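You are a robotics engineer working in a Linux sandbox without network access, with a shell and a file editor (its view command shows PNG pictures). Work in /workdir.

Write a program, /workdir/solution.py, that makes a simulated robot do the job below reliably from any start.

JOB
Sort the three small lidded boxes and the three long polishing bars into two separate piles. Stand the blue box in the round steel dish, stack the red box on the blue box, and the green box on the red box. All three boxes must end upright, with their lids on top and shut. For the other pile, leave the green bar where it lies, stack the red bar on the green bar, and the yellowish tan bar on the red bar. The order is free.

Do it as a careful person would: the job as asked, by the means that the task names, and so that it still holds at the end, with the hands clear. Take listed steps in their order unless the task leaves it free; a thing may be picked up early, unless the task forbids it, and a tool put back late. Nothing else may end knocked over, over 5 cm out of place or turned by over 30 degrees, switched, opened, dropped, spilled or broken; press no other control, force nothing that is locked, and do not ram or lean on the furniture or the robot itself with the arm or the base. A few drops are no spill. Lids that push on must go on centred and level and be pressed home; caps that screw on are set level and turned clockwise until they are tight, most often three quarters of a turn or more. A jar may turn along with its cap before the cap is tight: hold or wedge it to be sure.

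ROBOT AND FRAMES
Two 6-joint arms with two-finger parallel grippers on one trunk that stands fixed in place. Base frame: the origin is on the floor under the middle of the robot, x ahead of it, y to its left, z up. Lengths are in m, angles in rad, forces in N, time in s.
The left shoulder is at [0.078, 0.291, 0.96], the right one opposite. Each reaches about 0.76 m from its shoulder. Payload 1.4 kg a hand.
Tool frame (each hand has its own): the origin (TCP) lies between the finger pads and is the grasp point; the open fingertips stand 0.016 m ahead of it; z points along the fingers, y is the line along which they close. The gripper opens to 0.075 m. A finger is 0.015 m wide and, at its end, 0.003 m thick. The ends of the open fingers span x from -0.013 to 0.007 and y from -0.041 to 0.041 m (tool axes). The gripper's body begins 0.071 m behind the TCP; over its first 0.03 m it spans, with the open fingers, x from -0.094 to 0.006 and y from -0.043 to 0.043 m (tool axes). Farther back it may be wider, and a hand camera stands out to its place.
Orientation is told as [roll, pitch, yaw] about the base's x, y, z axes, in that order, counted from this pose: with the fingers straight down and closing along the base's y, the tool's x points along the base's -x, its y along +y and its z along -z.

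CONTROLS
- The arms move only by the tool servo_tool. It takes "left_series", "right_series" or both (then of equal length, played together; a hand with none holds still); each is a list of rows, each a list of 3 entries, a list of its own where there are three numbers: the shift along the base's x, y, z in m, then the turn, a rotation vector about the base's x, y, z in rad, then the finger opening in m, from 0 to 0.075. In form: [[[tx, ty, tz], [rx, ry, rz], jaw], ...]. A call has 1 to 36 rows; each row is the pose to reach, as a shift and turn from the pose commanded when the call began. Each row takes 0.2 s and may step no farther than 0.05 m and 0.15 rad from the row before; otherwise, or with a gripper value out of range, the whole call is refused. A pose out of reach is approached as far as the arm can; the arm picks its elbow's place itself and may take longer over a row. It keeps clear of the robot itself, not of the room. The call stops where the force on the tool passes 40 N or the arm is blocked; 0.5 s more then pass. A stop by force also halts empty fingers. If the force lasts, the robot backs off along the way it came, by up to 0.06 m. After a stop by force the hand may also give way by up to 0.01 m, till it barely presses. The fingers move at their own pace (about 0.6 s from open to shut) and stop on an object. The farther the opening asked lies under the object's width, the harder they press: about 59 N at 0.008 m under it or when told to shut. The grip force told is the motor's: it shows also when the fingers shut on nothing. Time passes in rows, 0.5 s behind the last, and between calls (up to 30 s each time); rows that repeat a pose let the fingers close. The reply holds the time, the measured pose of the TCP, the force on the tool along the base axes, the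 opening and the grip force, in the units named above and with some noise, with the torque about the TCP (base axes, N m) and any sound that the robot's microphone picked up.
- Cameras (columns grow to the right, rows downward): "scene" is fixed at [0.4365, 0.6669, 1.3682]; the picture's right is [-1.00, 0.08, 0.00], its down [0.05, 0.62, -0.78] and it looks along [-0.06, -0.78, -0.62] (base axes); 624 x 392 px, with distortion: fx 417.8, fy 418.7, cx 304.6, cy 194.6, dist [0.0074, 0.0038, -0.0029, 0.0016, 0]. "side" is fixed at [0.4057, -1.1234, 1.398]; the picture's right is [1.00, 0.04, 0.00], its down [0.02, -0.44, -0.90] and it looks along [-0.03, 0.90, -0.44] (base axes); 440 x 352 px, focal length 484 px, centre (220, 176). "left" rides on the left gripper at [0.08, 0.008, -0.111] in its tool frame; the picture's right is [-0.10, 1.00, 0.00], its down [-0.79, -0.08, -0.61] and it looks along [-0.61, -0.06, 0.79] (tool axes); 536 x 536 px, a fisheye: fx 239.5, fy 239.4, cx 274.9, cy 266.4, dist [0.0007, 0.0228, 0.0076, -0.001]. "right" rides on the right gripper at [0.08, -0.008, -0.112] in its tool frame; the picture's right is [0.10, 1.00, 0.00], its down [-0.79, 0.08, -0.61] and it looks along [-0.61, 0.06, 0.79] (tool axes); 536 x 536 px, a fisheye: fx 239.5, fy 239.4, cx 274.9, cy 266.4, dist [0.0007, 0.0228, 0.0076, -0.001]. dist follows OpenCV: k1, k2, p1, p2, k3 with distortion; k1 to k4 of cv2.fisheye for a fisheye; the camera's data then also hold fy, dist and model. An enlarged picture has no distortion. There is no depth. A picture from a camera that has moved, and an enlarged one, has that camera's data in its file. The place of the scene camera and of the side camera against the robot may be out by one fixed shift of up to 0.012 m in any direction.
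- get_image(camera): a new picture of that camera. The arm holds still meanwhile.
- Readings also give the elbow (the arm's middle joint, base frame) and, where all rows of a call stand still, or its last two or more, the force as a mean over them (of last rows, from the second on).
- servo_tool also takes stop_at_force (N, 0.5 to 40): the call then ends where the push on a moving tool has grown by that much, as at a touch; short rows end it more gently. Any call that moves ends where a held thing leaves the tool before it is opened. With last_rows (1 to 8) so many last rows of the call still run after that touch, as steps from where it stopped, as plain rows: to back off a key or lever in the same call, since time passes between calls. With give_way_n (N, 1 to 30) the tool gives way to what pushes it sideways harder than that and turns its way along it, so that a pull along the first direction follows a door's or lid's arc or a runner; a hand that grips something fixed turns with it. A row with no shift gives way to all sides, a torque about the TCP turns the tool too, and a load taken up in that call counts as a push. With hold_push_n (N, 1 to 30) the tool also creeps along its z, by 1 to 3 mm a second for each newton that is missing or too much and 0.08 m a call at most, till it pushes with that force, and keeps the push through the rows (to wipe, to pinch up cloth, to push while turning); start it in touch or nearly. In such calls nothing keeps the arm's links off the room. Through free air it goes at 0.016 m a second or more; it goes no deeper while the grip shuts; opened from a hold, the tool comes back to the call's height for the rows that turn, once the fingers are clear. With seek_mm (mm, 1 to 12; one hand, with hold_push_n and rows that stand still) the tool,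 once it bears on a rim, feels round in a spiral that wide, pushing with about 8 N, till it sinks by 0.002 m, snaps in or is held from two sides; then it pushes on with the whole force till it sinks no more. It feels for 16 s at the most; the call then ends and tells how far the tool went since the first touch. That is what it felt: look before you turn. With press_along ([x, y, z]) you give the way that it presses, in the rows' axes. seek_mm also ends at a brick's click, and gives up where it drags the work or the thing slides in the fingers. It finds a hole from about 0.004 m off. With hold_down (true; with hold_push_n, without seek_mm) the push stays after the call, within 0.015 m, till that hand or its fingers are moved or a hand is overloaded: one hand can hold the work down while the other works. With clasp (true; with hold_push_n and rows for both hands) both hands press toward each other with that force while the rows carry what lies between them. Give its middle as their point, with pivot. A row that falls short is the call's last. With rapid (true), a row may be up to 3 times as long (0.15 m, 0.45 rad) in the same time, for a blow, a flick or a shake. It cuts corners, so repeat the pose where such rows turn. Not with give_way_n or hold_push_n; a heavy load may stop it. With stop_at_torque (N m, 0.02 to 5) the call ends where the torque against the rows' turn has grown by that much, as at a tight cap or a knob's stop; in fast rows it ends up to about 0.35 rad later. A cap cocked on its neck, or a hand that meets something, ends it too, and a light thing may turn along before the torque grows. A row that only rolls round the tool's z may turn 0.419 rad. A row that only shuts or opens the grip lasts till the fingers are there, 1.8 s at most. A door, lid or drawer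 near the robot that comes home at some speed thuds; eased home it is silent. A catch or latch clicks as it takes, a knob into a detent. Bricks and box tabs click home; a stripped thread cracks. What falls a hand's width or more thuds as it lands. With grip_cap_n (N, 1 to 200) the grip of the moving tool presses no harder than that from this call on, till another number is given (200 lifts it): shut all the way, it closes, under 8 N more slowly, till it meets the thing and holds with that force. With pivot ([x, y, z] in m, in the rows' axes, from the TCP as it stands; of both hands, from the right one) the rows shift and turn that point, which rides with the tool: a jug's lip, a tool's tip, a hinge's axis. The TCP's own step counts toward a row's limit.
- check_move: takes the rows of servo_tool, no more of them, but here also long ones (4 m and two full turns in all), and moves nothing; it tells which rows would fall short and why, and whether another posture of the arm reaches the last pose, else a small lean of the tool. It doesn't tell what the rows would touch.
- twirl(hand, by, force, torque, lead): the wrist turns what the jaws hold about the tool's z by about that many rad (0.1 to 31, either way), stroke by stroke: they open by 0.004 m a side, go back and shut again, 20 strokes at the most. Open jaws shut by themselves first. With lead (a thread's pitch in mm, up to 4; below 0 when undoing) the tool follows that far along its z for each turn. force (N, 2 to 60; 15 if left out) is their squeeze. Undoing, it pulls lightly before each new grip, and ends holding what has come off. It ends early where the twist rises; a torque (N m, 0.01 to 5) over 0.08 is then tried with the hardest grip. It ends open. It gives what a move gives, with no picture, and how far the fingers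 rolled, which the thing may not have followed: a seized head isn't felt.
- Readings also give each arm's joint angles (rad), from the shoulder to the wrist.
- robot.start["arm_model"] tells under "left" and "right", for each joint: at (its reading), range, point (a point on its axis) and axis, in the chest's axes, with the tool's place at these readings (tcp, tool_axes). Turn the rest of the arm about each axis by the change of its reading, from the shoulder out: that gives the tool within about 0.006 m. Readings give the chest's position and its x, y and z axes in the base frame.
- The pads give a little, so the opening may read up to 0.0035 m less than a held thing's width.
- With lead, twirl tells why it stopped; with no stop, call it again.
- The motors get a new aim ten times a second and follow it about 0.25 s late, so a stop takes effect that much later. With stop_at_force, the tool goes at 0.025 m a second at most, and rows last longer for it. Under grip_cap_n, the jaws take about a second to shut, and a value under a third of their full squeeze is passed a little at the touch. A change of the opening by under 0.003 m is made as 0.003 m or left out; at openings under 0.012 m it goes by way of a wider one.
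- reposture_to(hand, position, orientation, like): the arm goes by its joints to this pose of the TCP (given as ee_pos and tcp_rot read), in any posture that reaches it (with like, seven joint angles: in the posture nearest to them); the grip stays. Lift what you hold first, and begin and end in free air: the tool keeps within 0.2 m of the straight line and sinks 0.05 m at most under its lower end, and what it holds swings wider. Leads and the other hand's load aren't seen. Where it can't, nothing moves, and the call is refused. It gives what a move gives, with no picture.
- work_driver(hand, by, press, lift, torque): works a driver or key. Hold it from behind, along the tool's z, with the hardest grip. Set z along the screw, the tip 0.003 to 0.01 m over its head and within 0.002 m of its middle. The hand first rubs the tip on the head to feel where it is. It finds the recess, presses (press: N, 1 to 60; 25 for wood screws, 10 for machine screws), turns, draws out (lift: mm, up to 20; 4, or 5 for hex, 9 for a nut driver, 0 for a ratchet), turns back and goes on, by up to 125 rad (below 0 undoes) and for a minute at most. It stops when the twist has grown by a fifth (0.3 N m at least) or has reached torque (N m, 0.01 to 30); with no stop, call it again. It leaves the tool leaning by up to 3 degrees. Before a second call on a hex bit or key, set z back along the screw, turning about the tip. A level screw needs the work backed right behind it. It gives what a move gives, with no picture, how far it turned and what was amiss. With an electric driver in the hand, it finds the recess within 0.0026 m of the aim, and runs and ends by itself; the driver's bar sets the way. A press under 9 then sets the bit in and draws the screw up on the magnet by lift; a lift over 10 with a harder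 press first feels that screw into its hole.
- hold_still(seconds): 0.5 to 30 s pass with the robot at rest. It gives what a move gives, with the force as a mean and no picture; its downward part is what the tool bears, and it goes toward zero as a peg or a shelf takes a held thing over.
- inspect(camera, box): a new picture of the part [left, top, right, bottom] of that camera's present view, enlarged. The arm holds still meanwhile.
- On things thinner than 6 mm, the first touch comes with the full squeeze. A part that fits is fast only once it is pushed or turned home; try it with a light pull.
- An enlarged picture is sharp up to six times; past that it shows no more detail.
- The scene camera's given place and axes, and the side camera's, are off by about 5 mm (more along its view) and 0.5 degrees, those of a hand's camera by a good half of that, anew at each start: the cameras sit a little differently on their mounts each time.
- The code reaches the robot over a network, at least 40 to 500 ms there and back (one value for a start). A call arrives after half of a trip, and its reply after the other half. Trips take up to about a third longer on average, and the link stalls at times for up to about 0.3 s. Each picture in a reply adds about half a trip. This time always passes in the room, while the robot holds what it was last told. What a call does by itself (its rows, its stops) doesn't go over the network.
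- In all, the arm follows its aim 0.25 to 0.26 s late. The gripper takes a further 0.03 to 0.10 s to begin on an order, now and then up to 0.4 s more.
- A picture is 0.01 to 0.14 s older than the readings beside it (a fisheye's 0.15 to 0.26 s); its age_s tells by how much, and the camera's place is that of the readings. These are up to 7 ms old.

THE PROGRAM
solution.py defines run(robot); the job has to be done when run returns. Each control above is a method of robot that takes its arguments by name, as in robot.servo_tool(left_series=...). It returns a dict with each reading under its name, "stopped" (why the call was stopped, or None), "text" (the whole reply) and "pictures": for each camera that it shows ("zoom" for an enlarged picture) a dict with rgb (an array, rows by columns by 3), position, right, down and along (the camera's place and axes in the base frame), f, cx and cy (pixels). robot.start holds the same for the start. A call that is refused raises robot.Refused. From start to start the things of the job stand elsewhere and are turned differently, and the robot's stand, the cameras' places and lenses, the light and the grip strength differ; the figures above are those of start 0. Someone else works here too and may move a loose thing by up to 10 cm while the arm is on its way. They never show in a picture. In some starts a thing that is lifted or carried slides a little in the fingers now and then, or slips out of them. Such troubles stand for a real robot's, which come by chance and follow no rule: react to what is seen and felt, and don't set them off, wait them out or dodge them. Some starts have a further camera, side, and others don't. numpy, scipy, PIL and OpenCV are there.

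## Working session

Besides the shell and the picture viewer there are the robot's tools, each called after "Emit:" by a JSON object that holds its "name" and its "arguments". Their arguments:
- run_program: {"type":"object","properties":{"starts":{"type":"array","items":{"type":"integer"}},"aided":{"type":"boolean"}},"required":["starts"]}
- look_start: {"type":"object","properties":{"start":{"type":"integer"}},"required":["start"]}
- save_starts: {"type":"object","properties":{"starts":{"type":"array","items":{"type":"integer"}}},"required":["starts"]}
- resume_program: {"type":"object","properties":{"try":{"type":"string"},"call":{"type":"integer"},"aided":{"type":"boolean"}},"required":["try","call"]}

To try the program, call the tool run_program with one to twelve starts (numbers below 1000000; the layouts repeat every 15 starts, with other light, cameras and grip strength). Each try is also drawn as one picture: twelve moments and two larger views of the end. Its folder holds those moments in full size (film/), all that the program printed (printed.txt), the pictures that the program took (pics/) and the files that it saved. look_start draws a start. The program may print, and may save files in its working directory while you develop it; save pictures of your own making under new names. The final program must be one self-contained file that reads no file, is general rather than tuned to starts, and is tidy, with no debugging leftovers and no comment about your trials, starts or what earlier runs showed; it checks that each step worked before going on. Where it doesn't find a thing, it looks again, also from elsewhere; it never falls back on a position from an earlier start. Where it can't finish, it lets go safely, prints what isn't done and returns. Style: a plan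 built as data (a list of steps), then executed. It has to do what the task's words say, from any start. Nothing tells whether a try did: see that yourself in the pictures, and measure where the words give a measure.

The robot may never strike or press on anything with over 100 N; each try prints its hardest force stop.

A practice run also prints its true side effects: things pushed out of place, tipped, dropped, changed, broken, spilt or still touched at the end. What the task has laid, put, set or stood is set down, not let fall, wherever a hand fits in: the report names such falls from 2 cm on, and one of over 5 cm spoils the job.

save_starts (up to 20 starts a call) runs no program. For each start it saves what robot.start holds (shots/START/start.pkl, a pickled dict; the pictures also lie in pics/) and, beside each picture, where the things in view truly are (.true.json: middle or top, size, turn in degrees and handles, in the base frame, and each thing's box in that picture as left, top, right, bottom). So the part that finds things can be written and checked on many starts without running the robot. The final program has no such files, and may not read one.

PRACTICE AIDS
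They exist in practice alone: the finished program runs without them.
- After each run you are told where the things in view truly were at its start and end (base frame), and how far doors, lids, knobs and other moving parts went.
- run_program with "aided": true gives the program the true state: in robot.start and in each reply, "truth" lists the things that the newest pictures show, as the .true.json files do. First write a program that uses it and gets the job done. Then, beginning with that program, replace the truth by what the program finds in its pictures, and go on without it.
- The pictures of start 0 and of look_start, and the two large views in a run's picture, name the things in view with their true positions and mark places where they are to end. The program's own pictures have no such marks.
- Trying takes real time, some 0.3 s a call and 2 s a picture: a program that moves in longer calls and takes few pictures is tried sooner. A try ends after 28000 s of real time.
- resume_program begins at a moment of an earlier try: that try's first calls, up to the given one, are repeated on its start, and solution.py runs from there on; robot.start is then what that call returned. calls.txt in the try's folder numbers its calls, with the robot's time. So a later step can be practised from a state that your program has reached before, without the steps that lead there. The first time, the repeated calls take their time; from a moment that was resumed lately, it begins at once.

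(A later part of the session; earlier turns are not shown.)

Emit:
{"name": "run_program", "arguments": {"starts": [124,125,126,127,128,129,130,131,132,133,134,135], "aided": false}}

```text
start 124: the program ran to its end; ended at 376 s after 252 calls; force stops 0; side effects: none; picture: runs/028_start124/film.png
truly, at the start (base frame, m): ring box middle [0.343, 0.034, 0.77], turned -59.0 degrees; steel parts dish middle [0.53, 0.125, 0.781], turned -3.0 degrees; ring box middle [0.391, 0.153, 0.77], turned -82.0 degrees; blue ring box lid middle [0.343, 0.034, 0.791], turned to -0.0 degrees (shut 0.0, open 95.0); ring box middle [0.508, 0.266, 0.77], turned 18.0 degrees; red ring box lid middle [0.391, 0.153, 0.791], turned to -0.0 degrees (shut 0.0, open 95.0); red rouge bar middle [0.38, -0.05, 0.772], turned 90.0 degrees; green compound bar middle [0.538, -0.053, 0.772], turned -67.0 degrees; new tan compound bar middle [0.355, -0.115, 0.772], turned 111.0 degrees; green ring box lid middle [0.508, 0.266, 0.791], turned to -0.0 degrees (shut 0.0, open 95.0); motor cord middle [0.641, -0.412, 0.782]; plastic bag middle [0.712, -0.422, 0.766]; mid-size patterned cast silver ring middle [0.62, 0.328, 0.77], turned 174.0 degrees; small cast silver signet ring middle [0.616, 0.366, 0.768], turned -119.0 degrees; motor plug middle [0.655, -0.715, 0.804], turned -180.0 degrees; casting dish middle [0.635, 0.35, 0.769], turned 94.0 degrees
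truly, at the end (base frame, m): ring box middle [0.53, 0.127, 0.784], turned -137.0 degrees; steel parts dish middle [0.53, 0.125, 0.781], turned -3.0 degrees; ring box middle [0.536, 0.125, 0.821], turned -136.0 degrees; blue ring box lid middle [0.53, 0.128, 0.805], turned to -0.0 degrees (shut 0.0, open 95.0); ring box middle [0.534, 0.126, 0.858], turned 45.0 degrees; red ring box lid middle [0.536, 0.125, 0.842], turned to -0.0 degrees (shut 0.0, open 95.0); red rouge bar middle [0.536, -0.054, 0.796], turned 113.0 degrees; green compound bar middle [0.538, -0.053, 0.772], turned -67.0 degrees; new tan compound bar middle [0.538, -0.051, 0.82], turned 113.0 degrees
truly, parts that move: blue ring box lid turns from 0 (shut) to 95 (open) degrees: -0 at the start, -0 to 0.1 on the way, -0 at the end; red ring box lid turns from 0 (shut) to 95 (open) degrees: -0 at the start, -0 to -0 on the way, -0 at the end; green ring box lid turns from 0 (shut) to 95 (open) degrees: -0 at the start, -0 to -0 on the way, -0 at the end; outlet switch turns from -12 (shut) to 12 (open) degrees: 12 at the start, 12 to 12 on the way, 12 at the end; sanding spindle turns from 0 (shut) to 360 (open) degrees: 0 at the start, 0 to 0 on the way, 0 at the end
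Stacking the blue box: lost sight of the blue box.

start 125: the program ran to its end; ended at 344 s after 204 calls; force stops 0; side effects: none; picture: runs/028_start125/film.png
truly, at the start (base frame, m): ring box middle [0.379, 0.008, 0.77], turned -111.0 degrees; steel parts dish middle [0.559, 0.042, 0.781], turned -90.0 degrees; ring box middle [0.416, 0.13, 0.77], turned -48.0 degrees; blue ring box lid middle [0.379, 0.008, 0.791], turned to -0.0 degrees (shut 0.0, open 95.0); ring box middle [0.558, 0.195, 0.77], turned 19.0 degrees; red ring box lid middle [0.416, 0.13, 0.791], turned to -0.0 degrees (shut 0.0, open 95.0); red rouge bar middle [0.421, -0.121, 0.772], turned -51.0 degrees; green compound bar middle [0.55, -0.194, 0.772], turned 102.0 degrees; new tan compound bar middle [0.422, -0.297, 0.772], turned 31.0 degrees; green ring box lid middle [0.558, 0.195, 0.791], turned to -0.0 degrees (shut 0.0, open 95.0); mid-size patterned cast silver ring middle [0.67, 0.278, 0.77], turned 174.0 degrees; small cast silver signet ring middle [0.666, 0.316, 0.768], turned -119.0 degrees
truly, at the end (base frame, m): ring box middle [0.557, 0.04, 0.784], turned -77.0 degrees; steel parts dish middle [0.559, 0.042, 0.781], turned -90.0 degrees; ring box middle [0.562, 0.042, 0.821], turned -78.0 degrees; blue ring box lid middle [0.557, 0.04, 0.805], turned to -0.0 degrees (shut 0.0, open 95.0); ring box middle [0.564, 0.041, 0.858], turned 103.0 degrees; red ring box lid middle [0.562, 0.042, 0.842], turned to -0.0 degrees (shut 0.0, open 95.0); red rouge bar middle [0.548, -0.193, 0.796], turned -79.0 degrees; green compound bar middle [0.55, -0.194, 0.772], turned 102.0 degrees; new tan compound bar middle [0.544, -0.194, 0.82], turned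 101.0 degrees
truly, parts that move: blue ring box lid turns from 0 (shut) to 95 (open) degrees: -0 at the start, -0 to 0.1 on the way, -0 at the end; red ring box lid turns from 0 (shut) to 95 (open) degrees: -0 at the start, -0 to -0 on the way, -0 at the end; green ring box lid turns from 0 (shut) to 95 (open) degrees: -0 at the start, -0 to -0 on the way, -0 at the end
Stacking the red box: lost sight of the red box.

start 126: the program ran to its end; ended at 353 s after 227 calls; force stops 0; side effects: none; picture: runs/028_start126/film.png
truly, at the start (base frame, m): ring box middle [0.289, 0.074, 0.77], turned -1.0 degrees; steel parts dish middle [0.448, 0.087, 0.781], turned -137.0 degrees; ring box middle [0.334, 0.256, 0.77], turned -54.0 degrees; blue ring box lid middle [0.289, 0.074, 0.791], turned to -0.0 degrees (shut 0.0, open 95.0); ring box middle [0.447, 0.272, 0.77], turned 116.0 degrees; red ring box lid middle [0.334, 0.256, 0.791], turned to -0.0 degrees (shut 0.0, open 95.0); red rouge bar middle [0.42, -0.126, 0.772], turned 127.0 degrees; green compound bar middle [0.498, -0.048, 0.772], turned -89.0 degrees; new tan compound bar middle [0.288, -0.227, 0.772], turned 53.0 degrees; green ring box lid middle [0.447, 0.272, 0.791], turned to -0.0 degrees (shut 0.0, open 95.0); mid-size patterned cast silver ring middle [0.57, 0.328, 0.77], turned 174.0 degrees; small cast silver signet ring middle [0.566, 0.366, 0.768], turned -119.0 degrees; small narrow plain cast silver ring middle [0.604, 0.318, 0.768], turned -27.0 degrees; casting dish middle [0.585, 0.35, 0.769], turned 94.0 degrees; mid-size cast silver signet ring middle [0.603, 0.351, 0.769], turned 40.0 degrees; large wide plain cast silver ring middle [0.598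, 0.383, 0.769], turned 107.0 degrees
truly, at the end (base frame, m): ring box middle [0.449, 0.089, 0.784], turned 0.0 degrees; steel parts dish middle [0.448, 0.087, 0.781], turned -137.0 degrees; ring box middle [0.448, 0.09, 0.821], turned -90.0 degrees; blue ring box lid middle [0.449, 0.089, 0.805], turned to -0.0 degrees (shut 0.0, open 95.0); ring box middle [0.448, 0.089, 0.858], turned 89.0 degrees; red ring box lid middle [0.448, 0.09, 0.842], turned to -0.0 degrees (shut 0.0, open 95.0); red rouge bar middle [0.496, -0.047, 0.796], turned 91.0 degrees; green compound bar middle [0.498, -0.048, 0.772], turned -89.0 degrees; new tan compound bar middle [0.499, -0.047, 0.82], turned 91.0 degrees
truly, parts that move: blue ring box lid turns from 0 (shut) to 95 (open) degrees: -0 at the start, -0 to -0 on the way, -0 at the end; red ring box lid turns from 0 (shut) to 95 (open) degrees: -0 at the start, -0 to 0.1 on the way, -0 at the end; green ring box lid turns from 0 (shut) to 95 (open) degrees: -0 at the start, -0 to -0 on the way, -0 at the end; outlet switch turns from -12 (shut) to 12 (open) degrees: 12 at the start, 12 to 12 on the way, 12 at the end; sanding spindle turns from 0 (shut) to 360 (open) degrees: 0 at the start, 0 to 0 on the way, 0 at the end
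Stacking the blue box: lost sight of the blue box.

start 127: the program ran to its end; ended at 395 s after 226 calls; force stops 0; side effects: none; picture: runs/028_start127/film.png
truly, at the start (base frame, m): ring box middle [0.296, 0.013, 0.77], turned -96.0 degrees; steel parts dish middle [0.473, 0.057, 0.781], turned -89.0 degrees; ring box middle [0.336, 0.184, 0.77], turned 127.0 degrees; blue ring box lid middle [0.296, 0.013, 0.791], turned to -0.0 degrees (shut 0.0, open 95.0); ring box middle [0.379, 0.268, 0.77], turned 84.0 degrees; red ring box lid middle [0.336, 0.184, 0.791], turned to -0.0 degrees (shut 0.0, open 95.0); red rouge bar middle [0.354, -0.118, 0.772], turned 110.0 degrees; green compound bar middle [0.475, -0.12, 0.772], turned -29.0 degrees; new tan compound bar middle [0.424, -0.235, 0.772], turned -81.0 degrees; green ring box lid middle [0.379, 0.268, 0.791], turned to -0.0 degrees (shut 0.0, open 95.0); mid-size patterned cast silver ring middle [0.57, 0.278, 0.77], turned 174.0 degrees; small cast silver signet ring middle [0.566, 0.316, 0.768], turned -119.0 degrees; casting dish middle [0.585, 0.3, 0.769], turned 94.0 degrees; small narrow plain cast silver ring middle [0.604, 0.268, 0.768], turned -27.0 degrees; mid-size cast silver signet ring middle [0.603, 0.301, 0.769], turned 40.0 degrees; large wide plain cast silver ring middle [0.598, 0.333, 0.769], turned 107.0 degrees
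truly, at the end (base frame, m): ring box middle [0.474, 0.055, 0.784], turned -28.0 degrees; steel parts dish middle [0.473, 0.057, 0.781], turned -89.0 degrees; ring box middle [0.477, 0.056, 0.821], turned 62.0 degrees; blue ring box lid middle [0.474, 0.055, 0.805], turned to -0.0 degrees (shut 0.0, open 95.0); ring box middle [0.475, 0.055, 0.858], turned 62.0 degrees; red ring box lid middle [0.477, 0.056, 0.842], turned to -0.0 degrees (shut 0.0, open 95.0); red rouge bar middle [0.475, -0.121, 0.796], turned 150.0 degrees; green compound bar middle [0.475, -0.12, 0.772], turned -29.0 degrees; new tan compound bar middle [0.475, -0.12, 0.82], turned -30.0 degrees
truly, parts that move: blue ring box lid turns from 0 (shut) to 95 (open) degrees: -0 at the start, -0 to -0 on the way, -0 at the end; red ring box lid turns from 0 (shut) to 95 (open) degrees: -0 at the start, -0 to -0 on the way, -0 at the end; green ring box lid turns from 0 (shut) to 95 (open) degrees: -0 at the start, -0 to -0 on the way, -0 at the end; sanding spindle turns from 0 (shut) to 360 (open) degrees: 0 at the start, 0 to 0 on the way, 0 at the end; table drawer slides from 0 (shut) to 330 (open) mm: 92 at the start, 92 to 92 on the way, 92 at the end
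Stacking the blue box: lost sight of the blue box.

start 128: the program ran to its end; ended at 433 s after 233 calls; force stops 0; side effects: none; picture: runs/028_start128/film.png
truly, at the start (base frame, m): ring box middle [0.401, -0.015, 0.77], turned 67.0 degrees; steel parts dish middle [0.582, 0.019, 0.781], turned -3.0 degrees; ring box middle [0.456, 0.153, 0.77], turned -23.0 degrees; blue ring box lid middle [0.401, -0.015, 0.791], turned to -0.0 degrees (shut 0.0, open 95.0); ring box middle [0.507, 0.316, 0.77], turned -53.0 degrees; red ring box lid middle [0.456, 0.153, 0.791], turned to -0.0 degrees (shut 0.0, open 95.0); red rouge bar middle [0.43, -0.1, 0.772], turned 90.0 degrees; green compound bar middle [0.554, -0.21, 0.772], turned 31.0 degrees; new tan compound bar middle [0.407, -0.192, 0.772], turned -68.0 degrees; green ring box lid middle [0.507, 0.316, 0.791], turned to -0.0 degrees (shut 0.0, open 95.0); mid-size patterned cast silver ring middle [0.67, 0.278, 0.77], turned 174.0 degrees; small cast silver signet ring middle [0.666, 0.316, 0.768], turned -119.0 degrees; casting dish middle [0.685, 0.3, 0.769], turned 94.0 degrees; small narrow plain cast silver ring middle [0.704, 0.268, 0.768], turned -27.0 degrees; mid-size cast silver signet ring middle [0.703, 0.301, 0.769], turned 40.0 degrees; large wide plain cast silver ring middle [0.698, 0.333, 0.769], turned 107.0 degrees
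truly, at the end (base frame, m): ring box middle [0.584, 0.023, 0.784], turned 80.0 degrees; steel parts dish middle [0.582, 0.019, 0.781], turned -3.0 degrees; ring box middle [0.586, 0.019, 0.821], turned -100.0 degrees; blue ring box lid middle [0.585, 0.022, 0.805], turned to -0.0 degrees (shut 0.0, open 95.0); ring box middle [0.588, 0.018, 0.858], turned -101.0 degrees; red ring box lid middle [0.586, 0.02, 0.842], turned to -0.0 degrees (shut 0.0, open 95.0); red rouge bar middle [0.554, -0.211, 0.796], turned 31.0 degrees; green compound bar middle [0.554, -0.21, 0.772], turned 31.0 degrees; new tan compound bar middle [0.558, -0.214, 0.82], turned -148.0 degrees
truly, parts that move: blue ring box lid turns from 0 (shut) to 95 (open) degrees: -0 at the start, -0 to -0 on the way, -0 at the end; red ring box lid turns from 0 (shut) to 95 (open) degrees: -0 at the start, -0 to -0 on the way, -0 at the end; green ring box lid turns from 0 (shut) to 95 (open) degrees: -0 at the start, -0 to -0 on the way, -0 at the end; sanding spindle turns from 0 (shut) to 360 (open) degrees: 0 at the start, 0 to 0 on the way, 0 at the end

start 129: the program ran to its end; ended at 313 s after 198 calls; force stops 0; side effects: none; picture: runs/028_start129/film.png
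truly, at the start (base frame, m): ring box middle [0.297, -0.115, 0.77], turned -86.0 degrees; steel parts dish middle [0.48, -0.01, 0.781], turned 90.0 degrees; ring box middle [0.353, 0.029, 0.77], turned 90.0 degrees; blue ring box lid middle [0.297, -0.115, 0.791], turned to -0.0 degrees (shut 0.0, open 95.0); ring box middle [0.411, 0.218, 0.77], turned -140.0 degrees; red ring box lid middle [0.353, 0.029, 0.791], turned to -0.0 degrees (shut 0.0, open 95.0); red rouge bar middle [0.296, -0.225, 0.772], turned 150.0 degrees; green compound bar middle [0.48, -0.216, 0.772], turned -110.0 degrees; new tan compound bar middle [0.307, -0.383, 0.772], turned 55.0 degrees; green ring box lid middle [0.411, 0.218, 0.791], turned to -0.0 degrees (shut 0.0, open 95.0); motor cord middle [0.591, -0.512, 0.782]; mid-size patterned cast silver ring middle [0.57, 0.228, 0.77], turned 174.0 degrees; plastic bag middle [0.662, -0.522, 0.766]; small cast silver signet ring middle [0.566, 0.266, 0.768], turned -119.0 degrees; small narrow plain cast silver ring middle [0.604, 0.218, 0.768], turned -27.0 degrees; casting dish middle [0.585, 0.25, 0.769], turned 94.0 degrees
truly, at the end (base frame, m): ring box middle [0.48, -0.007, 0.784], turned -167.0 degrees; steel parts dish middle [0.48, -0.01, 0.781], turned 90.0 degrees; ring box middle [0.48, -0.007, 0.821], turned 103.0 degrees; blue ring box lid middle [0.48, -0.007, 0.805], turned to -0.0 degrees (shut 0.0, open 95.0); ring box middle [0.48, -0.01, 0.858], turned -77.0 degrees; red ring box lid middle [0.481, -0.006, 0.842], turned to -0.0 degrees (shut 0.0, open 95.0); red rouge bar middle [0.479, -0.217, 0.796], turned 69.0 degrees; green compound bar middle [0.48, -0.216, 0.772], turned -110.0 degrees; new tan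 compound bar middle [0.476, -0.218, 0.82], turned 69.0 degrees
truly, parts that move: blue ring box lid turns from 0 (shut) to 95 (open) degrees: -0 at the start, -0 to 0.1 on the way, -0 at the end; red ring box lid turns from 0 (shut) to 95 (open) degrees: -0 at the start, -0 to -0 on the way, -0 at the end; green ring box lid turns from 0 (shut) to 95 (open) degrees: -0 at the start, -0 to -0 on the way, -0 at the end; sanding spindle turns from 0 (shut) to 360 (open) degrees: 0 at the start, 0 to 0 on the way, 0 at the end

start 130: the program ran to its end; ended at 411 s after 236 calls; force stops 0; side effects: none; picture: runs/028_start130/film.png
truly, at the start (base frame, m): ring box middle [0.397, -0.035, 0.77], turned 10.0 degrees; steel parts dish middle [0.58, -0.01, 0.781], turned 90.0 degrees; ring box middle [0.429, 0.072, 0.77], turned 135.0 degrees; blue ring box lid middle [0.397, -0.035, 0.791], turned to -0.0 degrees (shut 0.0, open 95.0); ring box middle [0.485, 0.164, 0.77], turned 59.0 degrees; red ring box lid middle [0.429, 0.072, 0.791], turned to -0.0 degrees (shut 0.0, open 95.0); red rouge bar middle [0.468, -0.154, 0.772], turned -169.0 degrees; green compound bar middle [0.525, -0.178, 0.772], turned 176.0 degrees; new tan compound bar middle [0.374, -0.242, 0.772], turned 172.0 degrees; green ring box lid middle [0.485, 0.164, 0.791], turned to -0.0 degrees (shut 0.0, open 95.0); mid-size patterned cast silver ring middle [0.67, 0.228, 0.77], turned 174.0 degrees; small cast silver signet ring middle [0.666, 0.266, 0.768], turned -119.0 degrees; casting dish middle [0.685, 0.25, 0.769], turned 94.0 degrees; small narrow plain cast silver ring middle [0.704, 0.218, 0.768], turned -27.0 degrees; mid-size cast silver signet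 ring middle [0.703, 0.251, 0.769], turned 40.0 degrees; large wide plain cast silver ring middle [0.698, 0.283, 0.769], turned 107.0 degrees
truly, at the end (base frame, m): ring box middle [0.577, -0.012, 0.784], turned -64.0 degrees; steel parts dish middle [0.58, -0.01, 0.781], turned 90.0 degrees; ring box middle [0.58, -0.01, 0.821], turned 116.0 degrees; blue ring box lid middle [0.577, -0.012, 0.805], turned to -0.0 degrees (shut 0.0, open 95.0); ring box middle [0.581, -0.012, 0.858], turned 40.0 degrees; red ring box lid middle [0.58, -0.01, 0.842], turned to -0.0 degrees (shut 0.0, open 95.0); red rouge bar middle [0.525, -0.178, 0.796], turned -4.0 degrees; green compound bar middle [0.525, -0.178, 0.772], turned 176.0 degrees; new tan compound bar middle [0.526, -0.175, 0.82], turned 176.0 degrees
truly, parts that move: blue ring box lid turns from 0 (shut) to 95 (open) degrees: -0 at the start, -0 to -0 on the way, -0 at the end; red ring box lid turns from 0 (shut) to 95 (open) degrees: -0 at the start, -0 to -0 on the way, -0 at the end; green ring box lid turns from 0 (shut) to 95 (open) degrees: -0 at the start, -0 to -0 on the way, -0 at the end; sanding spindle turns from 0 (shut) to 360 (open) degrees: 0 at the start, 0 to 0 on the way, 0 at the end
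Stacking the red box: lost sight of the red box.

start 131: the program ran to its end; ended at 313 s after 197 calls; force stops 0; side effects: none; picture: runs/028_start131/film.png
truly, at the start (base frame, m): ring box middle [0.356, -0.039, 0.77], turned -126.0 degrees; steel parts dish middle [0.52, 0.002, 0.781], turned -174.0 degrees; ring box middle [0.377, 0.046, 0.77], turned -72.0 degrees; blue ring box lid middle [0.356, -0.039, 0.791], turned to -0.0 degrees (shut 0.0, open 95.0); ring box middle [0.415, 0.25, 0.77], turned -43.0 degrees; red ring box lid middle [0.377, 0.046, 0.791], turned to -0.0 degrees (shut 0.0, open 95.0); red rouge bar middle [0.405, -0.153, 0.772], turned 95.0 degrees; green compound bar middle [0.495, -0.245, 0.772], turned -167.0 degrees; new tan compound bar middle [0.402, -0.243, 0.772], turned -158.0 degrees; green ring box lid middle [0.415, 0.25, 0.791], turned to -0.0 degrees (shut 0.0, open 95.0); mid-size patterned cast silver ring middle [0.62, 0.228, 0.77], turned 174.0 degrees; small cast silver signet ring middle [0.616, 0.266, 0.768], turned -119.0 degrees; casting dish middle [0.635, 0.25, 0.769], turned 94.0 degrees; small narrow plain cast silver ring middle [0.654, 0.218, 0.768], turned -27.0 degrees; mid-size cast silver signet ring middle [0.653, 0.251, 0.769], turned 40.0 degrees; large wide plain cast silver ring middle [0.648, 0.283, 0.769], turned 107.0 degrees
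truly, at the end (base frame, m): ring box middle [0.52, 0.002, 0.784], turned -153.0 degrees; steel parts dish middle [0.52, 0.002, 0.781], turned -174.0 degrees; ring box middle [0.521, 0.006, 0.821], turned -64.0 degrees; blue ring box lid middle [0.52, 0.002, 0.805], turned to -0.0 degrees (shut 0.0, open 95.0); ring box middle [0.522, 0.005, 0.858], turned -155.0 degrees; red ring box lid middle [0.521, 0.006, 0.842], turned to -0.0 degrees (shut 0.0, open 95.0); red rouge bar middle [0.496, -0.245, 0.796], turned -167.0 degrees; green compound bar middle [0.495, -0.245, 0.772], turned -167.0 degrees; new tan compound bar middle [0.495, -0.244, 0.82], turned -167.0 degrees
truly, parts that move: blue ring box lid turns from 0 (shut) to 95 (open) degrees: -0 at the start, -0 to 0.4 on the way, -0 at the end; red ring box lid turns from 0 (shut) to 95 (open) degrees: -0 at the start, -0 to -0 on the way, -0 at the end; green ring box lid turns from 0 (shut) to 95 (open) degrees: -0 at the start, -0 to 0.1 on the way, -0 at the end

start 132: the program ran to its end; ended at 357 s after 193 calls; force stops 0; side effects: none; picture: runs/028_start132/film.png
truly, at the start (base frame, m): ring box middle [0.407, 0.002, 0.77], turned -164.0 degrees; steel parts dish middle [0.58, 0.04, 0.781], turned 90.0 degrees; ring box middle [0.438, 0.087, 0.77], turned 145.0 degrees; blue ring box lid middle [0.407, 0.002, 0.791], turned to -0.0 degrees (shut 0.0, open 95.0); ring box middle [0.482, 0.314, 0.77], turned 54.0 degrees; red ring box lid middle [0.438, 0.087, 0.791], turned to -0.0 degrees (shut 0.0, open 95.0); red rouge bar middle [0.423, -0.11, 0.772], turned -67.0 degrees; green compound bar middle [0.555, -0.112, 0.772], turned -95.0 degrees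; new tan compound bar middle [0.466, -0.308, 0.772], turned -73.0 degrees; green ring box lid middle [0.482, 0.314, 0.791], turned to -0.0 degrees (shut 0.0, open 95.0); mid-size patterned cast silver ring middle [0.67, 0.278, 0.77], turned 174.0 degrees; small cast silver signet ring middle [0.666, 0.316, 0.768], turned -119.0 degrees; casting dish middle [0.685, 0.3, 0.769], turned 94.0 degrees; small narrow plain cast silver ring middle [0.704, 0.268, 0.768], turned -27.0 degrees; mid-size cast silver signet ring middle [0.703, 0.301, 0.769], turned 40.0 degrees; large wide plain cast silver ring middle [0.698, 0.333, 0.769], turned 107.0 degrees
truly, at the end (base frame, m): ring box middle [0.58, 0.043, 0.784], turned 134.0 degrees; steel parts dish middle [0.58, 0.04, 0.781], turned 90.0 degrees; ring box middle [0.583, 0.045, 0.821], turned 45.0 degrees; blue ring box lid middle [0.58, 0.043, 0.805], turned to -0.0 degrees (shut 0.0, open 95.0); ring box middle [0.585, 0.043, 0.858], turned 44.0 degrees; red ring box lid middle [0.583, 0.045, 0.842], turned to -0.0 degrees (shut 0.0, open 95.0); red rouge bar middle [0.553, -0.114, 0.796], turned -96.0 degrees; green compound bar middle [0.555, -0.112, 0.772], turned -95.0 degrees; new tan compound bar middle [0.555, -0.113, 0.82], turned -96.0 degrees
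truly, parts that move: blue ring box lid turns from 0 (shut) to 95 (open) degrees: -0 at the start, -0 to -0 on the way, -0 at the end; red ring box lid turns from 0 (shut) to 95 (open) degrees: -0 at the start, -0 to -0 on the way, -0 at the end; green ring box lid turns from 0 (shut) to 95 (open) degrees: -0 at the start, -0 to -0 on the way, -0 at the end; sanding spindle turns from 0 (shut) to 360 (open) degrees: 0 at the start, 0 to 0 on the way, 0 at the end

start 133: the program ran to its end; ended at 346 s after 227 calls; force stops 0; side effects: none; picture: runs/028_start133/film.png
truly, at the start (base frame, m): ring box middle [0.298, -0.04, 0.77], turned -145.0 degrees; steel parts dish middle [0.48, -0.01, 0.781], turned 90.0 degrees; ring box middle [0.321, 0.14, 0.77], turned -80.0 degrees; blue ring box lid middle [0.298, -0.04, 0.791], turned to -0.0 degrees (shut 0.0, open 95.0); ring box middle [0.396, 0.226, 0.77], turned -133.0 degrees; red ring box lid middle [0.321, 0.14, 0.791], turned to -0.0 degrees (shut 0.0, open 95.0); red rouge bar middle [0.356, -0.148, 0.772], turned 1.0 degrees; green compound bar middle [0.478, -0.22, 0.772], turned -112.0 degrees; new tan compound bar middle [0.399, -0.358, 0.772], turned -132.0 degrees; green ring box lid middle [0.396, 0.226, 0.791], turned to -0.0 degrees (shut 0.0, open 95.0); mid-size patterned cast silver ring middle [0.57, 0.228, 0.77], turned 174.0 degrees; small cast silver signet ring middle [0.566, 0.266, 0.768], turned -119.0 degrees; casting dish middle [0.585, 0.25, 0.769], turned 94.0 degrees; small narrow plain cast silver ring middle [0.604, 0.218, 0.768], turned -27.0 degrees; motor cord middle [0.591, -0.512, 0.782]; mid-size cast silver signet ring middle [0.603,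 0.251, 0.769], turned 40.0 degrees
truly, at the end (base frame, m): ring box middle [0.48, -0.01, 0.784], turned 91.0 degrees; steel parts dish middle [0.48, -0.01, 0.781], turned 90.0 degrees; ring box middle [0.48, -0.01, 0.821], turned -179.0 degrees; blue ring box lid middle [0.481, -0.01, 0.805], turned to -0.0 degrees (shut 0.0, open 95.0); ring box middle [0.482, -0.01, 0.858], turned -88.0 degrees; red ring box lid middle [0.48, -0.01, 0.842], turned to -0.0 degrees (shut 0.0, open 95.0); red rouge bar middle [0.477, -0.22, 0.796], turned -112.0 degrees; green compound bar middle [0.478, -0.22, 0.772], turned -112.0 degrees; new tan compound bar middle [0.473, -0.221, 0.82], turned -112.0 degrees
truly, parts that move: blue ring box lid turns from 0 (shut) to 95 (open) degrees: -0 at the start, -0 to -0 on the way, -0 at the end; red ring box lid turns from 0 (shut) to 95 (open) degrees: -0 at the start, -0 to -0 on the way, -0 at the end; green ring box lid turns from 0 (shut) to 95 (open) degrees: -0 at the start, -0 to 0.1 on the way, -0 at the end; sanding spindle turns from 0 (shut) to 360 (open) degrees: 0 at the start, 0 to 0 on the way, 0 at the end

start 134: the program ran to its end; ended at 360 s after 216 calls; force stops 0; side effects: none; picture: runs/028_start134/film.png
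truly, at the start (base frame, m): ring box middle [0.334, 0.045, 0.77], turned 62.0 degrees; steel parts dish middle [0.531, 0.105, 0.781], turned -93.0 degrees; ring box middle [0.498, 0.242, 0.77], turned 10.0 degrees; blue ring box lid middle [0.334, 0.045, 0.791], turned to -0.0 degrees (shut 0.0, open 95.0); ring box middle [0.528, 0.353, 0.77], turned 63.0 degrees; red ring box lid middle [0.498, 0.242, 0.791], turned to -0.0 degrees (shut 0.0, open 95.0); red rouge bar middle [0.392, -0.071, 0.772], turned -115.0 degrees; green compound bar middle [0.534, -0.124, 0.772], turned -104.0 degrees; new tan compound bar middle [0.399, -0.204, 0.772], turned -52.0 degrees; green ring box lid middle [0.528, 0.353, 0.791], turned to -0.0 degrees (shut 0.0, open 95.0); mid-size patterned cast silver ring middle [0.62, 0.328, 0.77], turned 174.0 degrees; small cast silver signet ring middle [0.616, 0.366, 0.768], turned -119.0 degrees; casting dish middle [0.635, 0.35, 0.769], turned 94.0 degrees; small narrow plain cast silver ring middle [0.654, 0.318, 0.768], turned -27.0 degrees; mid-size cast silver signet ring middle [0.653, 0.351, 0.769], turned 40.0 degrees; large wide plain cast silver ring middle [0.648, 0.383, 0.769], turned 107.0 degrees
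truly, at the end (base frame, m): ring box middle [0.531, 0.103, 0.784], turned 61.0 degrees; steel parts dish middle [0.531, 0.105, 0.781], turned -93.0 degrees; ring box middle [0.534, 0.106, 0.821], turned 61.0 degrees; blue ring box lid middle [0.531, 0.103, 0.805], turned to -0.0 degrees (shut 0.0, open 95.0); ring box middle [0.534, 0.106, 0.858], turned 61.0 degrees; red ring box lid middle [0.534, 0.106, 0.842], turned to -0.0 degrees (shut 0.0, open 95.0); red rouge bar middle [0.533, -0.123, 0.796], turned -104.0 degrees; green compound bar middle [0.534, -0.124, 0.772], turned -104.0 degrees; new tan compound bar middle [0.534, -0.122, 0.82], turned -104.0 degrees
truly, parts that move: blue ring box lid turns from 0 (shut) to 95 (open) degrees: -0 at the start, -0 to -0 on the way, -0 at the end; red ring box lid turns from 0 (shut) to 95 (open) degrees: -0 at the start, -0 to 0.1 on the way, -0 at the end; green ring box lid turns from 0 (shut) to 95 (open) degrees: -0 at the start, -0 to -0 on the way, -0 at the end; outlet switch turns from -12 (shut) to 12 (open) degrees: 12 at the start, 12 to 12 on the way, 12 at the end; sanding spindle turns from 0 (shut) to 360 (open) degrees: 0 at the start, 0 to 0 on the way, 0 at the end
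Stacking the red box: lost sight of the red box.

start 135: the program ran to its end; ended at 359 s after 214 calls; force stops 0; side effects: none; picture: runs/028_start135/film.png
truly, at the start (base frame, m): ring box middle [0.409, 0.021, 0.77], turned 159.0 degrees; steel parts dish middle [0.579, 0.063, 0.781], turned 5.0 degrees; ring box middle [0.424, 0.109, 0.77], turned -23.0 degrees; blue ring box lid middle [0.409, 0.021, 0.791], turned to -0.0 degrees (shut 0.0, open 95.0); ring box middle [0.523, 0.28, 0.77], turned -85.0 degrees; red ring box lid middle [0.424, 0.109, 0.791], turned to -0.0 degrees (shut 0.0, open 95.0); red rouge bar middle [0.414, -0.073, 0.772], turned 73.0 degrees; green compound bar middle [0.571, -0.155, 0.772], turned 140.0 degrees; new tan compound bar middle [0.418, -0.336, 0.772], turned -43.0 degrees; green ring box lid middle [0.523, 0.28, 0.791], turned to -0.0 degrees (shut 0.0, open 95.0); mid-size patterned cast silver ring middle [0.67, 0.278, 0.77], turned 174.0 degrees; small cast silver signet ring middle [0.666, 0.316, 0.768], turned -119.0 degrees; casting dish middle [0.685, 0.3, 0.769], turned 94.0 degrees; small narrow plain cast silver ring middle [0.704, 0.268, 0.768], turned -27.0 degrees; mid-size cast silver signet ring middle [0.703, 0.301, 0.769], turned 40.0 degrees; large wide plain cast silver ring middle [0.698, 0.333, 0.769], turned 107.0 degrees
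truly, at the end (base frame, m): ring box middle [0.579, 0.066, 0.784], turned -133.0 degrees; steel parts dish middle [0.579, 0.063, 0.781], turned 5.0 degrees; ring box middle [0.583, 0.058, 0.821], turned -131.0 degrees; blue ring box lid middle [0.578, 0.066, 0.805], turned to -0.0 degrees (shut 0.0, open 95.0); ring box middle [0.585, 0.058, 0.858], turned -131.0 degrees; red ring box lid middle [0.583, 0.059, 0.842], turned to -0.0 degrees (shut 0.0, open 95.0); red rouge bar middle [0.568, -0.155, 0.796], turned 141.0 degrees; green compound bar middle [0.571, -0.155, 0.772], turned 140.0 degrees; new tan compound bar middle [0.572, -0.154, 0.82], turned -40.0 degrees
truly, parts that move: blue ring box lid turns from 0 (shut) to 95 (open) degrees: -0 at the start, -0 to -0 on the way, -0 at the end; red ring box lid turns from 0 (shut) to 95 (open) degrees: -0 at the start, -0 to -0 on the way, -0 at the end; green ring box lid turns from 0 (shut) to 95 (open) degrees: -0 at the start, -0 to 0.1 on the way, -0 at the end; sanding spindle turns from 0 (shut) to 360 (open) degrees: 0 at the start, 0 to 0 on the way, 0 at the end
Stacking the blue box: lost sight of the blue box.
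```

View /workdir/runs/028_start124/film.png

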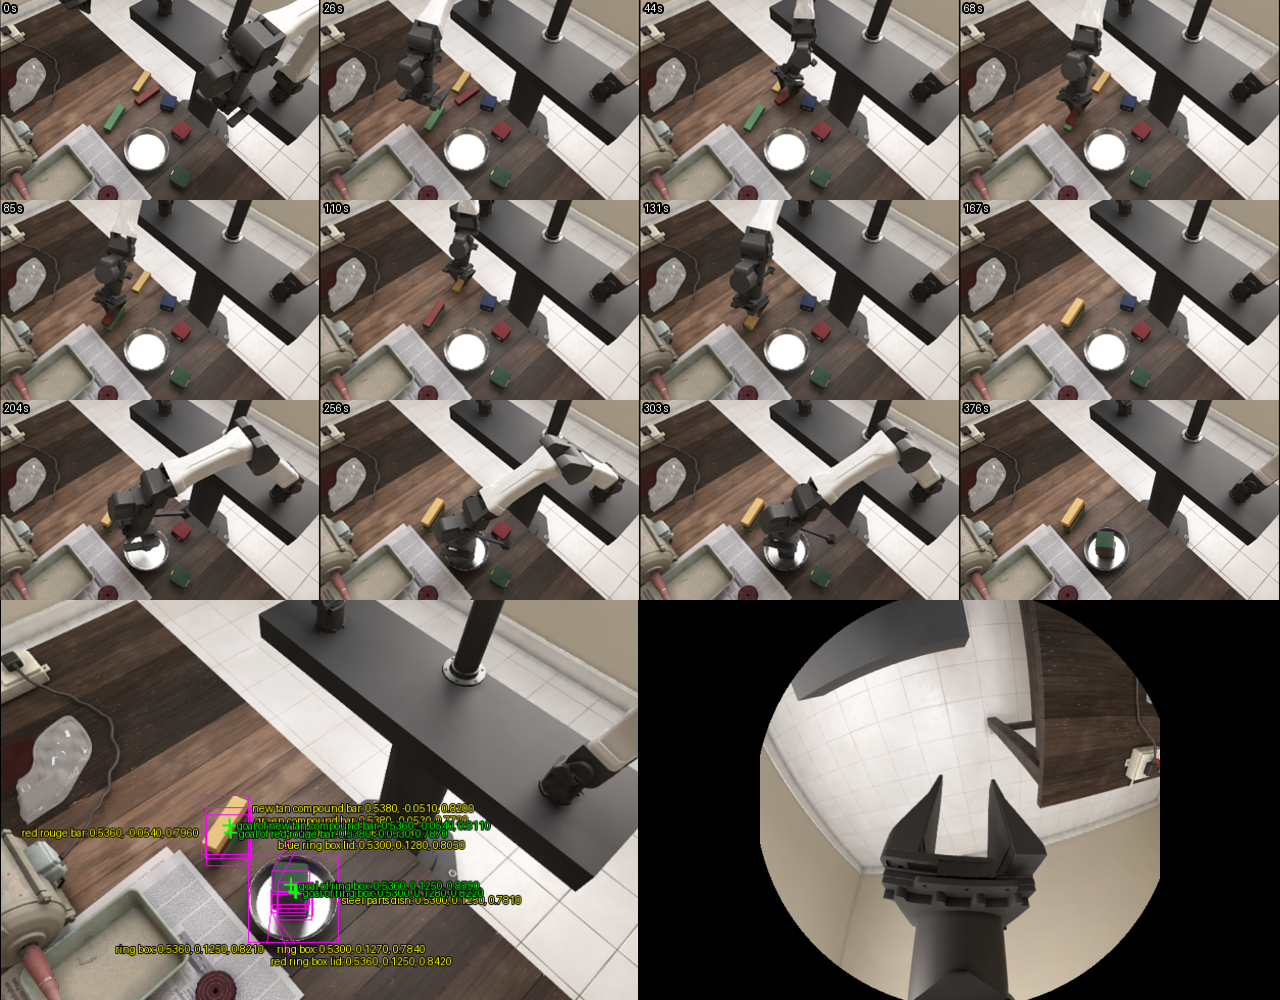

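```bash
cd /workdir && for s in 124 125 126 127 128 129 130 131 132 133 134 135; do echo "== $s: $(cat runs/028_start$s/printed.txt | tr '\n' '|')"; done; ls runs/028_start124 runs/028_start124/film; ls runs/028_start124/pics | head -40; head -40 runs/028_start124/calls.txt | cut -c1-200
```

```text
== 124: Stacking the blue box: lost sight of the blue box.|
== 125: Stacking the red box: lost sight of the red box.|
== 126: Stacking the blue box: lost sight of the blue box.|
== 127: Stacking the blue box: lost sight of the blue box.|
== 128: 
== 129: 
== 130: Stacking the red box: lost sight of the red box.|
== 131: 
== 132: 
== 133: 
== 134: Stacking the red box: lost sight of the red box.|
== 135: Stacking the blue box: lost sight of the blue box.|
runs/028_start124:
calls.txt
film
film.png
pics
printed.txt
solution.py

runs/028_start124/film:
00_0s.png
01_26s.png
02_44s.png
03_68s.png
04_85s.png
05_110s.png
06_131s.png
07_167s.png
08_204s.png
09_256s.png
10_303s.png
11_376s.png
000_left.json
000_left.png
000_right.json
000_right.png
000_scene.json
000_scene.png
000_side.json
000_side.png
007_zoom.json
007_zoom.png
008_zoom.json
008_zoom.png
009_zoom.json
009_zoom.png
015_right.json
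015_right.png
016_zoom.json
016_zoom.png
020_right.json
020_right.png
021_zoom.json
021_zoom.png
025_right.json
025_right.png
026_zoom.json
026_zoom.png
032_zoom.json
032_zoom.png
037_zoom.json
037_zoom.png
042_zoom.json
042_zoom.png
044_zoom.json
044_zoom.png
046_zoom.json
046_zoom.png
051_right.json
051_right.png
052_zoom.json
052_zoom.png
1 5.7 s servo_tool
2 6.8 s servo_tool
3 12.2 s servo_tool
4 13.4 s servo_tool
5 13.5 s inspect
6 13.7 s inspect
7 13.8 s inspect
8 20.3 s servo_tool
9 25.1 s servo_tool
10 26.3 s servo_tool
11 26.4 s get_image
12 26.7 s inspect
13 30.6 s servo_tool
14 31.8 s servo_tool
15 31.9 s get_image
16 32.1 s inspect
17 36.7 s servo_tool
18 37.9 s servo_tool
19 38.0 s get_image
20 38.2 s inspect
21 40.6 s servo_tool
22 42.4 s servo_tool
23 43.6 s servo_tool
24 44.8 s servo_tool
25 44.8 s inspect
26 47.1 s servo_tool
27 48.3 s servo_tool
28 49.5 s servo_tool
29 49.6 s inspect
30 51.5 s servo_tool
31 53.5 s servo_tool
32 54.9 s servo_tool
33 55.0 s inspect
34 57.2 s servo_tool
35 57.3 s inspect
36 59.8 s servo_tool
37 59.8 s inspect
38 62.5 s servo_tool
39 63.9 s servo_tool
40 65.3 s servo_tool
```

```bash
cd /workdir && grep -n "lost sight" -B25 -A12 solution.py | sed -n 1,120p; awk '$2>160 && $2<230' runs/028_start124/calls.txt | grep -v servo_tool; ls runs/028_start124/pics/*.png | xargs -n1 basename | tr '\n' ' '
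```

```text
1122-    def use(self, wanted):
1123-        """Parks all arms but this one."""
1124-        for arm in self.arms:
1125-            if arm is not wanted and apart(arm.tool, arm.parking()) > 0.03:
1126-                self.arm = arm
1127-                self.travel(arm.parking())
1128-        self.arm = wanted
1129-
1130-    def look_down_on(self, place, heading=0.0):
1131-        """Brings the nearer hand to a place, with its camera looking down."""
1132-        self.use(min(self.arms, key=lambda arm: apart(pose(arm.kinematics.foot), place) - 0.05 * (arm is self.arm)))
1133-        radial = place[:3, 3] - self.arm.kinematics.foot
1134-        rotation = turn((np.arctan2(radial[1], radial[0]) + heading) * UP) @ turn([0, -0.35, 0]) @ FINGERS_DOWN
1135-        self.arm.opening = WIDEST
1136-        self.travel(self.arm.within_reach(pose(place[:3, 3], rotation)))
1137-
1138-    def close_in(self, thing, goal, slack):
1139-        """Moves to a pose that depends on where the thing is, and looks again until the two agree."""
1140-        arm = self.arm
1141-        for _ in range(3):
1142-            self.go(goal())
1143-            touched = arm.touching
1144-            if touched:
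1145-                require_free(arm.move(raised(arm.tool, 0.002), 0.008))
1146-            if not self.measure(thing, thing.pose, slack):
1147:                raise Trouble(f"lost sight of the {thing.name}")
1148-            if touched or agree(arm.tool, goal(), 0.003, 0.06):
1149-                break
1150-        if mismatch(arm.tool, goal())[0] > 0.009:
1151-            raise Trouble(f"the hand does not come to rest at the {thing.name}")
1152-
1153-    def lower(self, end):
1154-        """Goes down to a pose and on, until the hand or its load bears on something."""
1155-        aim = raised(end, -0.004)
1156-        for _ in range(6):
1157-            require_free(self.arm.move(aim, 0.004))
1158-            if self.arm.tool[2, 3] > aim[2, 3] + 0.002:
1159-                return
125 178.7 s get_image
126 178.9 s inspect
129 184.8 s get_image
130 185.1 s inspect
134 193.8 s get_image
135 194.0 s inspect
138 198.1 s inspect
142 205.4 s get_image
143 205.7 s inspect
146 213.1 s get_image
147 213.3 s inspect
150 218.0 s get_image
151 218.3 s inspect
154 222.3 s inspect
156 225.3 s inspect
159 228.8 s inspect
000_left.png 000_right.png 000_scene.png 000_side.png 007_zoom.png 008_zoom.png 009_zoom.png 015_right.png 016_zoom.png 020_right.png 021_zoom.png 025_right.png 026_zoom.png 032_zoom.png 037_zoom.png 042_zoom.png 044_zoom.png 046_zoom.png 051_right.png 052_zoom.png 054_zoom.png 059_right.png 060_zoom.png 068_zoom.png 072_zoom.png 077_zoom.png 082_zoom.png 086_right.png 087_zoom.png 093_zoom.png 098_zoom.png 102_zoom.png 106_zoom.png 108_zoom.png 111_zoom.png 113_zoom.png 117_right.png 118_zoom.png 122_right.png 123_zoom.png 130_zoom.png 135_zoom.png 137_zoom.png 142_zoom.png 151_left.png 152_zoom.png 155_left.png 156_zoom.png 161_left.png 162_zoom.png 165_zoom.png 170_left.png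 171_zoom.png 174_left.png 175_zoom.png 179_left.png 180_zoom.png 183_zoom.png 185_zoom.png 189_zoom.png 191_zoom.png 193_zoom.png 195_zoom.png 199_left.png 200_zoom.png 205_zoom.png 217_zoom.png 220_left.png 221_zoom.png 224_zoom.png 226_zoom.png 230_zoom.png 232_zoom.png 234_zoom.png 237_left.png 238_zoom.png 244_zoom.png 247_zoom.png 257_zoom.png 260_left.png 261_zoom.png 264_zoom.png 267_zoom.png 270_zoom.png 272_zoom.png 274_zoom.png 277_left.png 278_zoom.png 282_zoom.png 286_zoom.png 290_zoom.png 
```

```bash
cd /workdir && cat dev/mont.py; cat runs/028_start124/pics/007_zoom.json
```

```text
import sys
from PIL import Image, ImageDraw
def mont(files,out,cols,scale=1.0):
    ims=[Image.open(f).convert('RGB') for f in files]
    w=max(i.width for i in ims);h=max(i.height for i in ims)
    w=int(w*scale);h=int(h*scale)
    rows=(len(ims)+cols-1)//cols
    M=Image.new('RGB',(w*cols,h*rows))
    for k,(i,f) in enumerate(zip(ims,files)):
        i=i.resize((int(i.width*scale),int(i.height*scale)),Image.LANCZOS)
        ImageDraw.Draw(i).text((3,3),f[-40:],fill=(255,255,0))
        M.paste(i,((k%cols)*w,(k//cols)*h))
    M.save(out)
if __name__=='__main__':
    mont(sys.argv[4:],sys.argv[1],int(sys.argv[2]),float(sys.argv[3]))
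{"position": [0.1505, 0.4819, 1.0823], "right": [-0.9728, -0.2316, 0.0022], "down": [-0.1821, 0.7706, 0.6108], "along": [-0.1431, 0.5938, -0.7917], "f": 424.3, "cx": 268.8, "cy": 332.7, "age_s": 0.176}
```

```bash
cd /workdir && P=runs/028_start124/pics && python dev/mont.py /tmp/m124.png 4 0.6 $P/151_left.png $P/155_left.png $P/161_left.png $P/170_left.png $P/162_zoom.png $P/165_zoom.png $P/171_zoom.png $P/174_left.png
```

```text
(no output)
```

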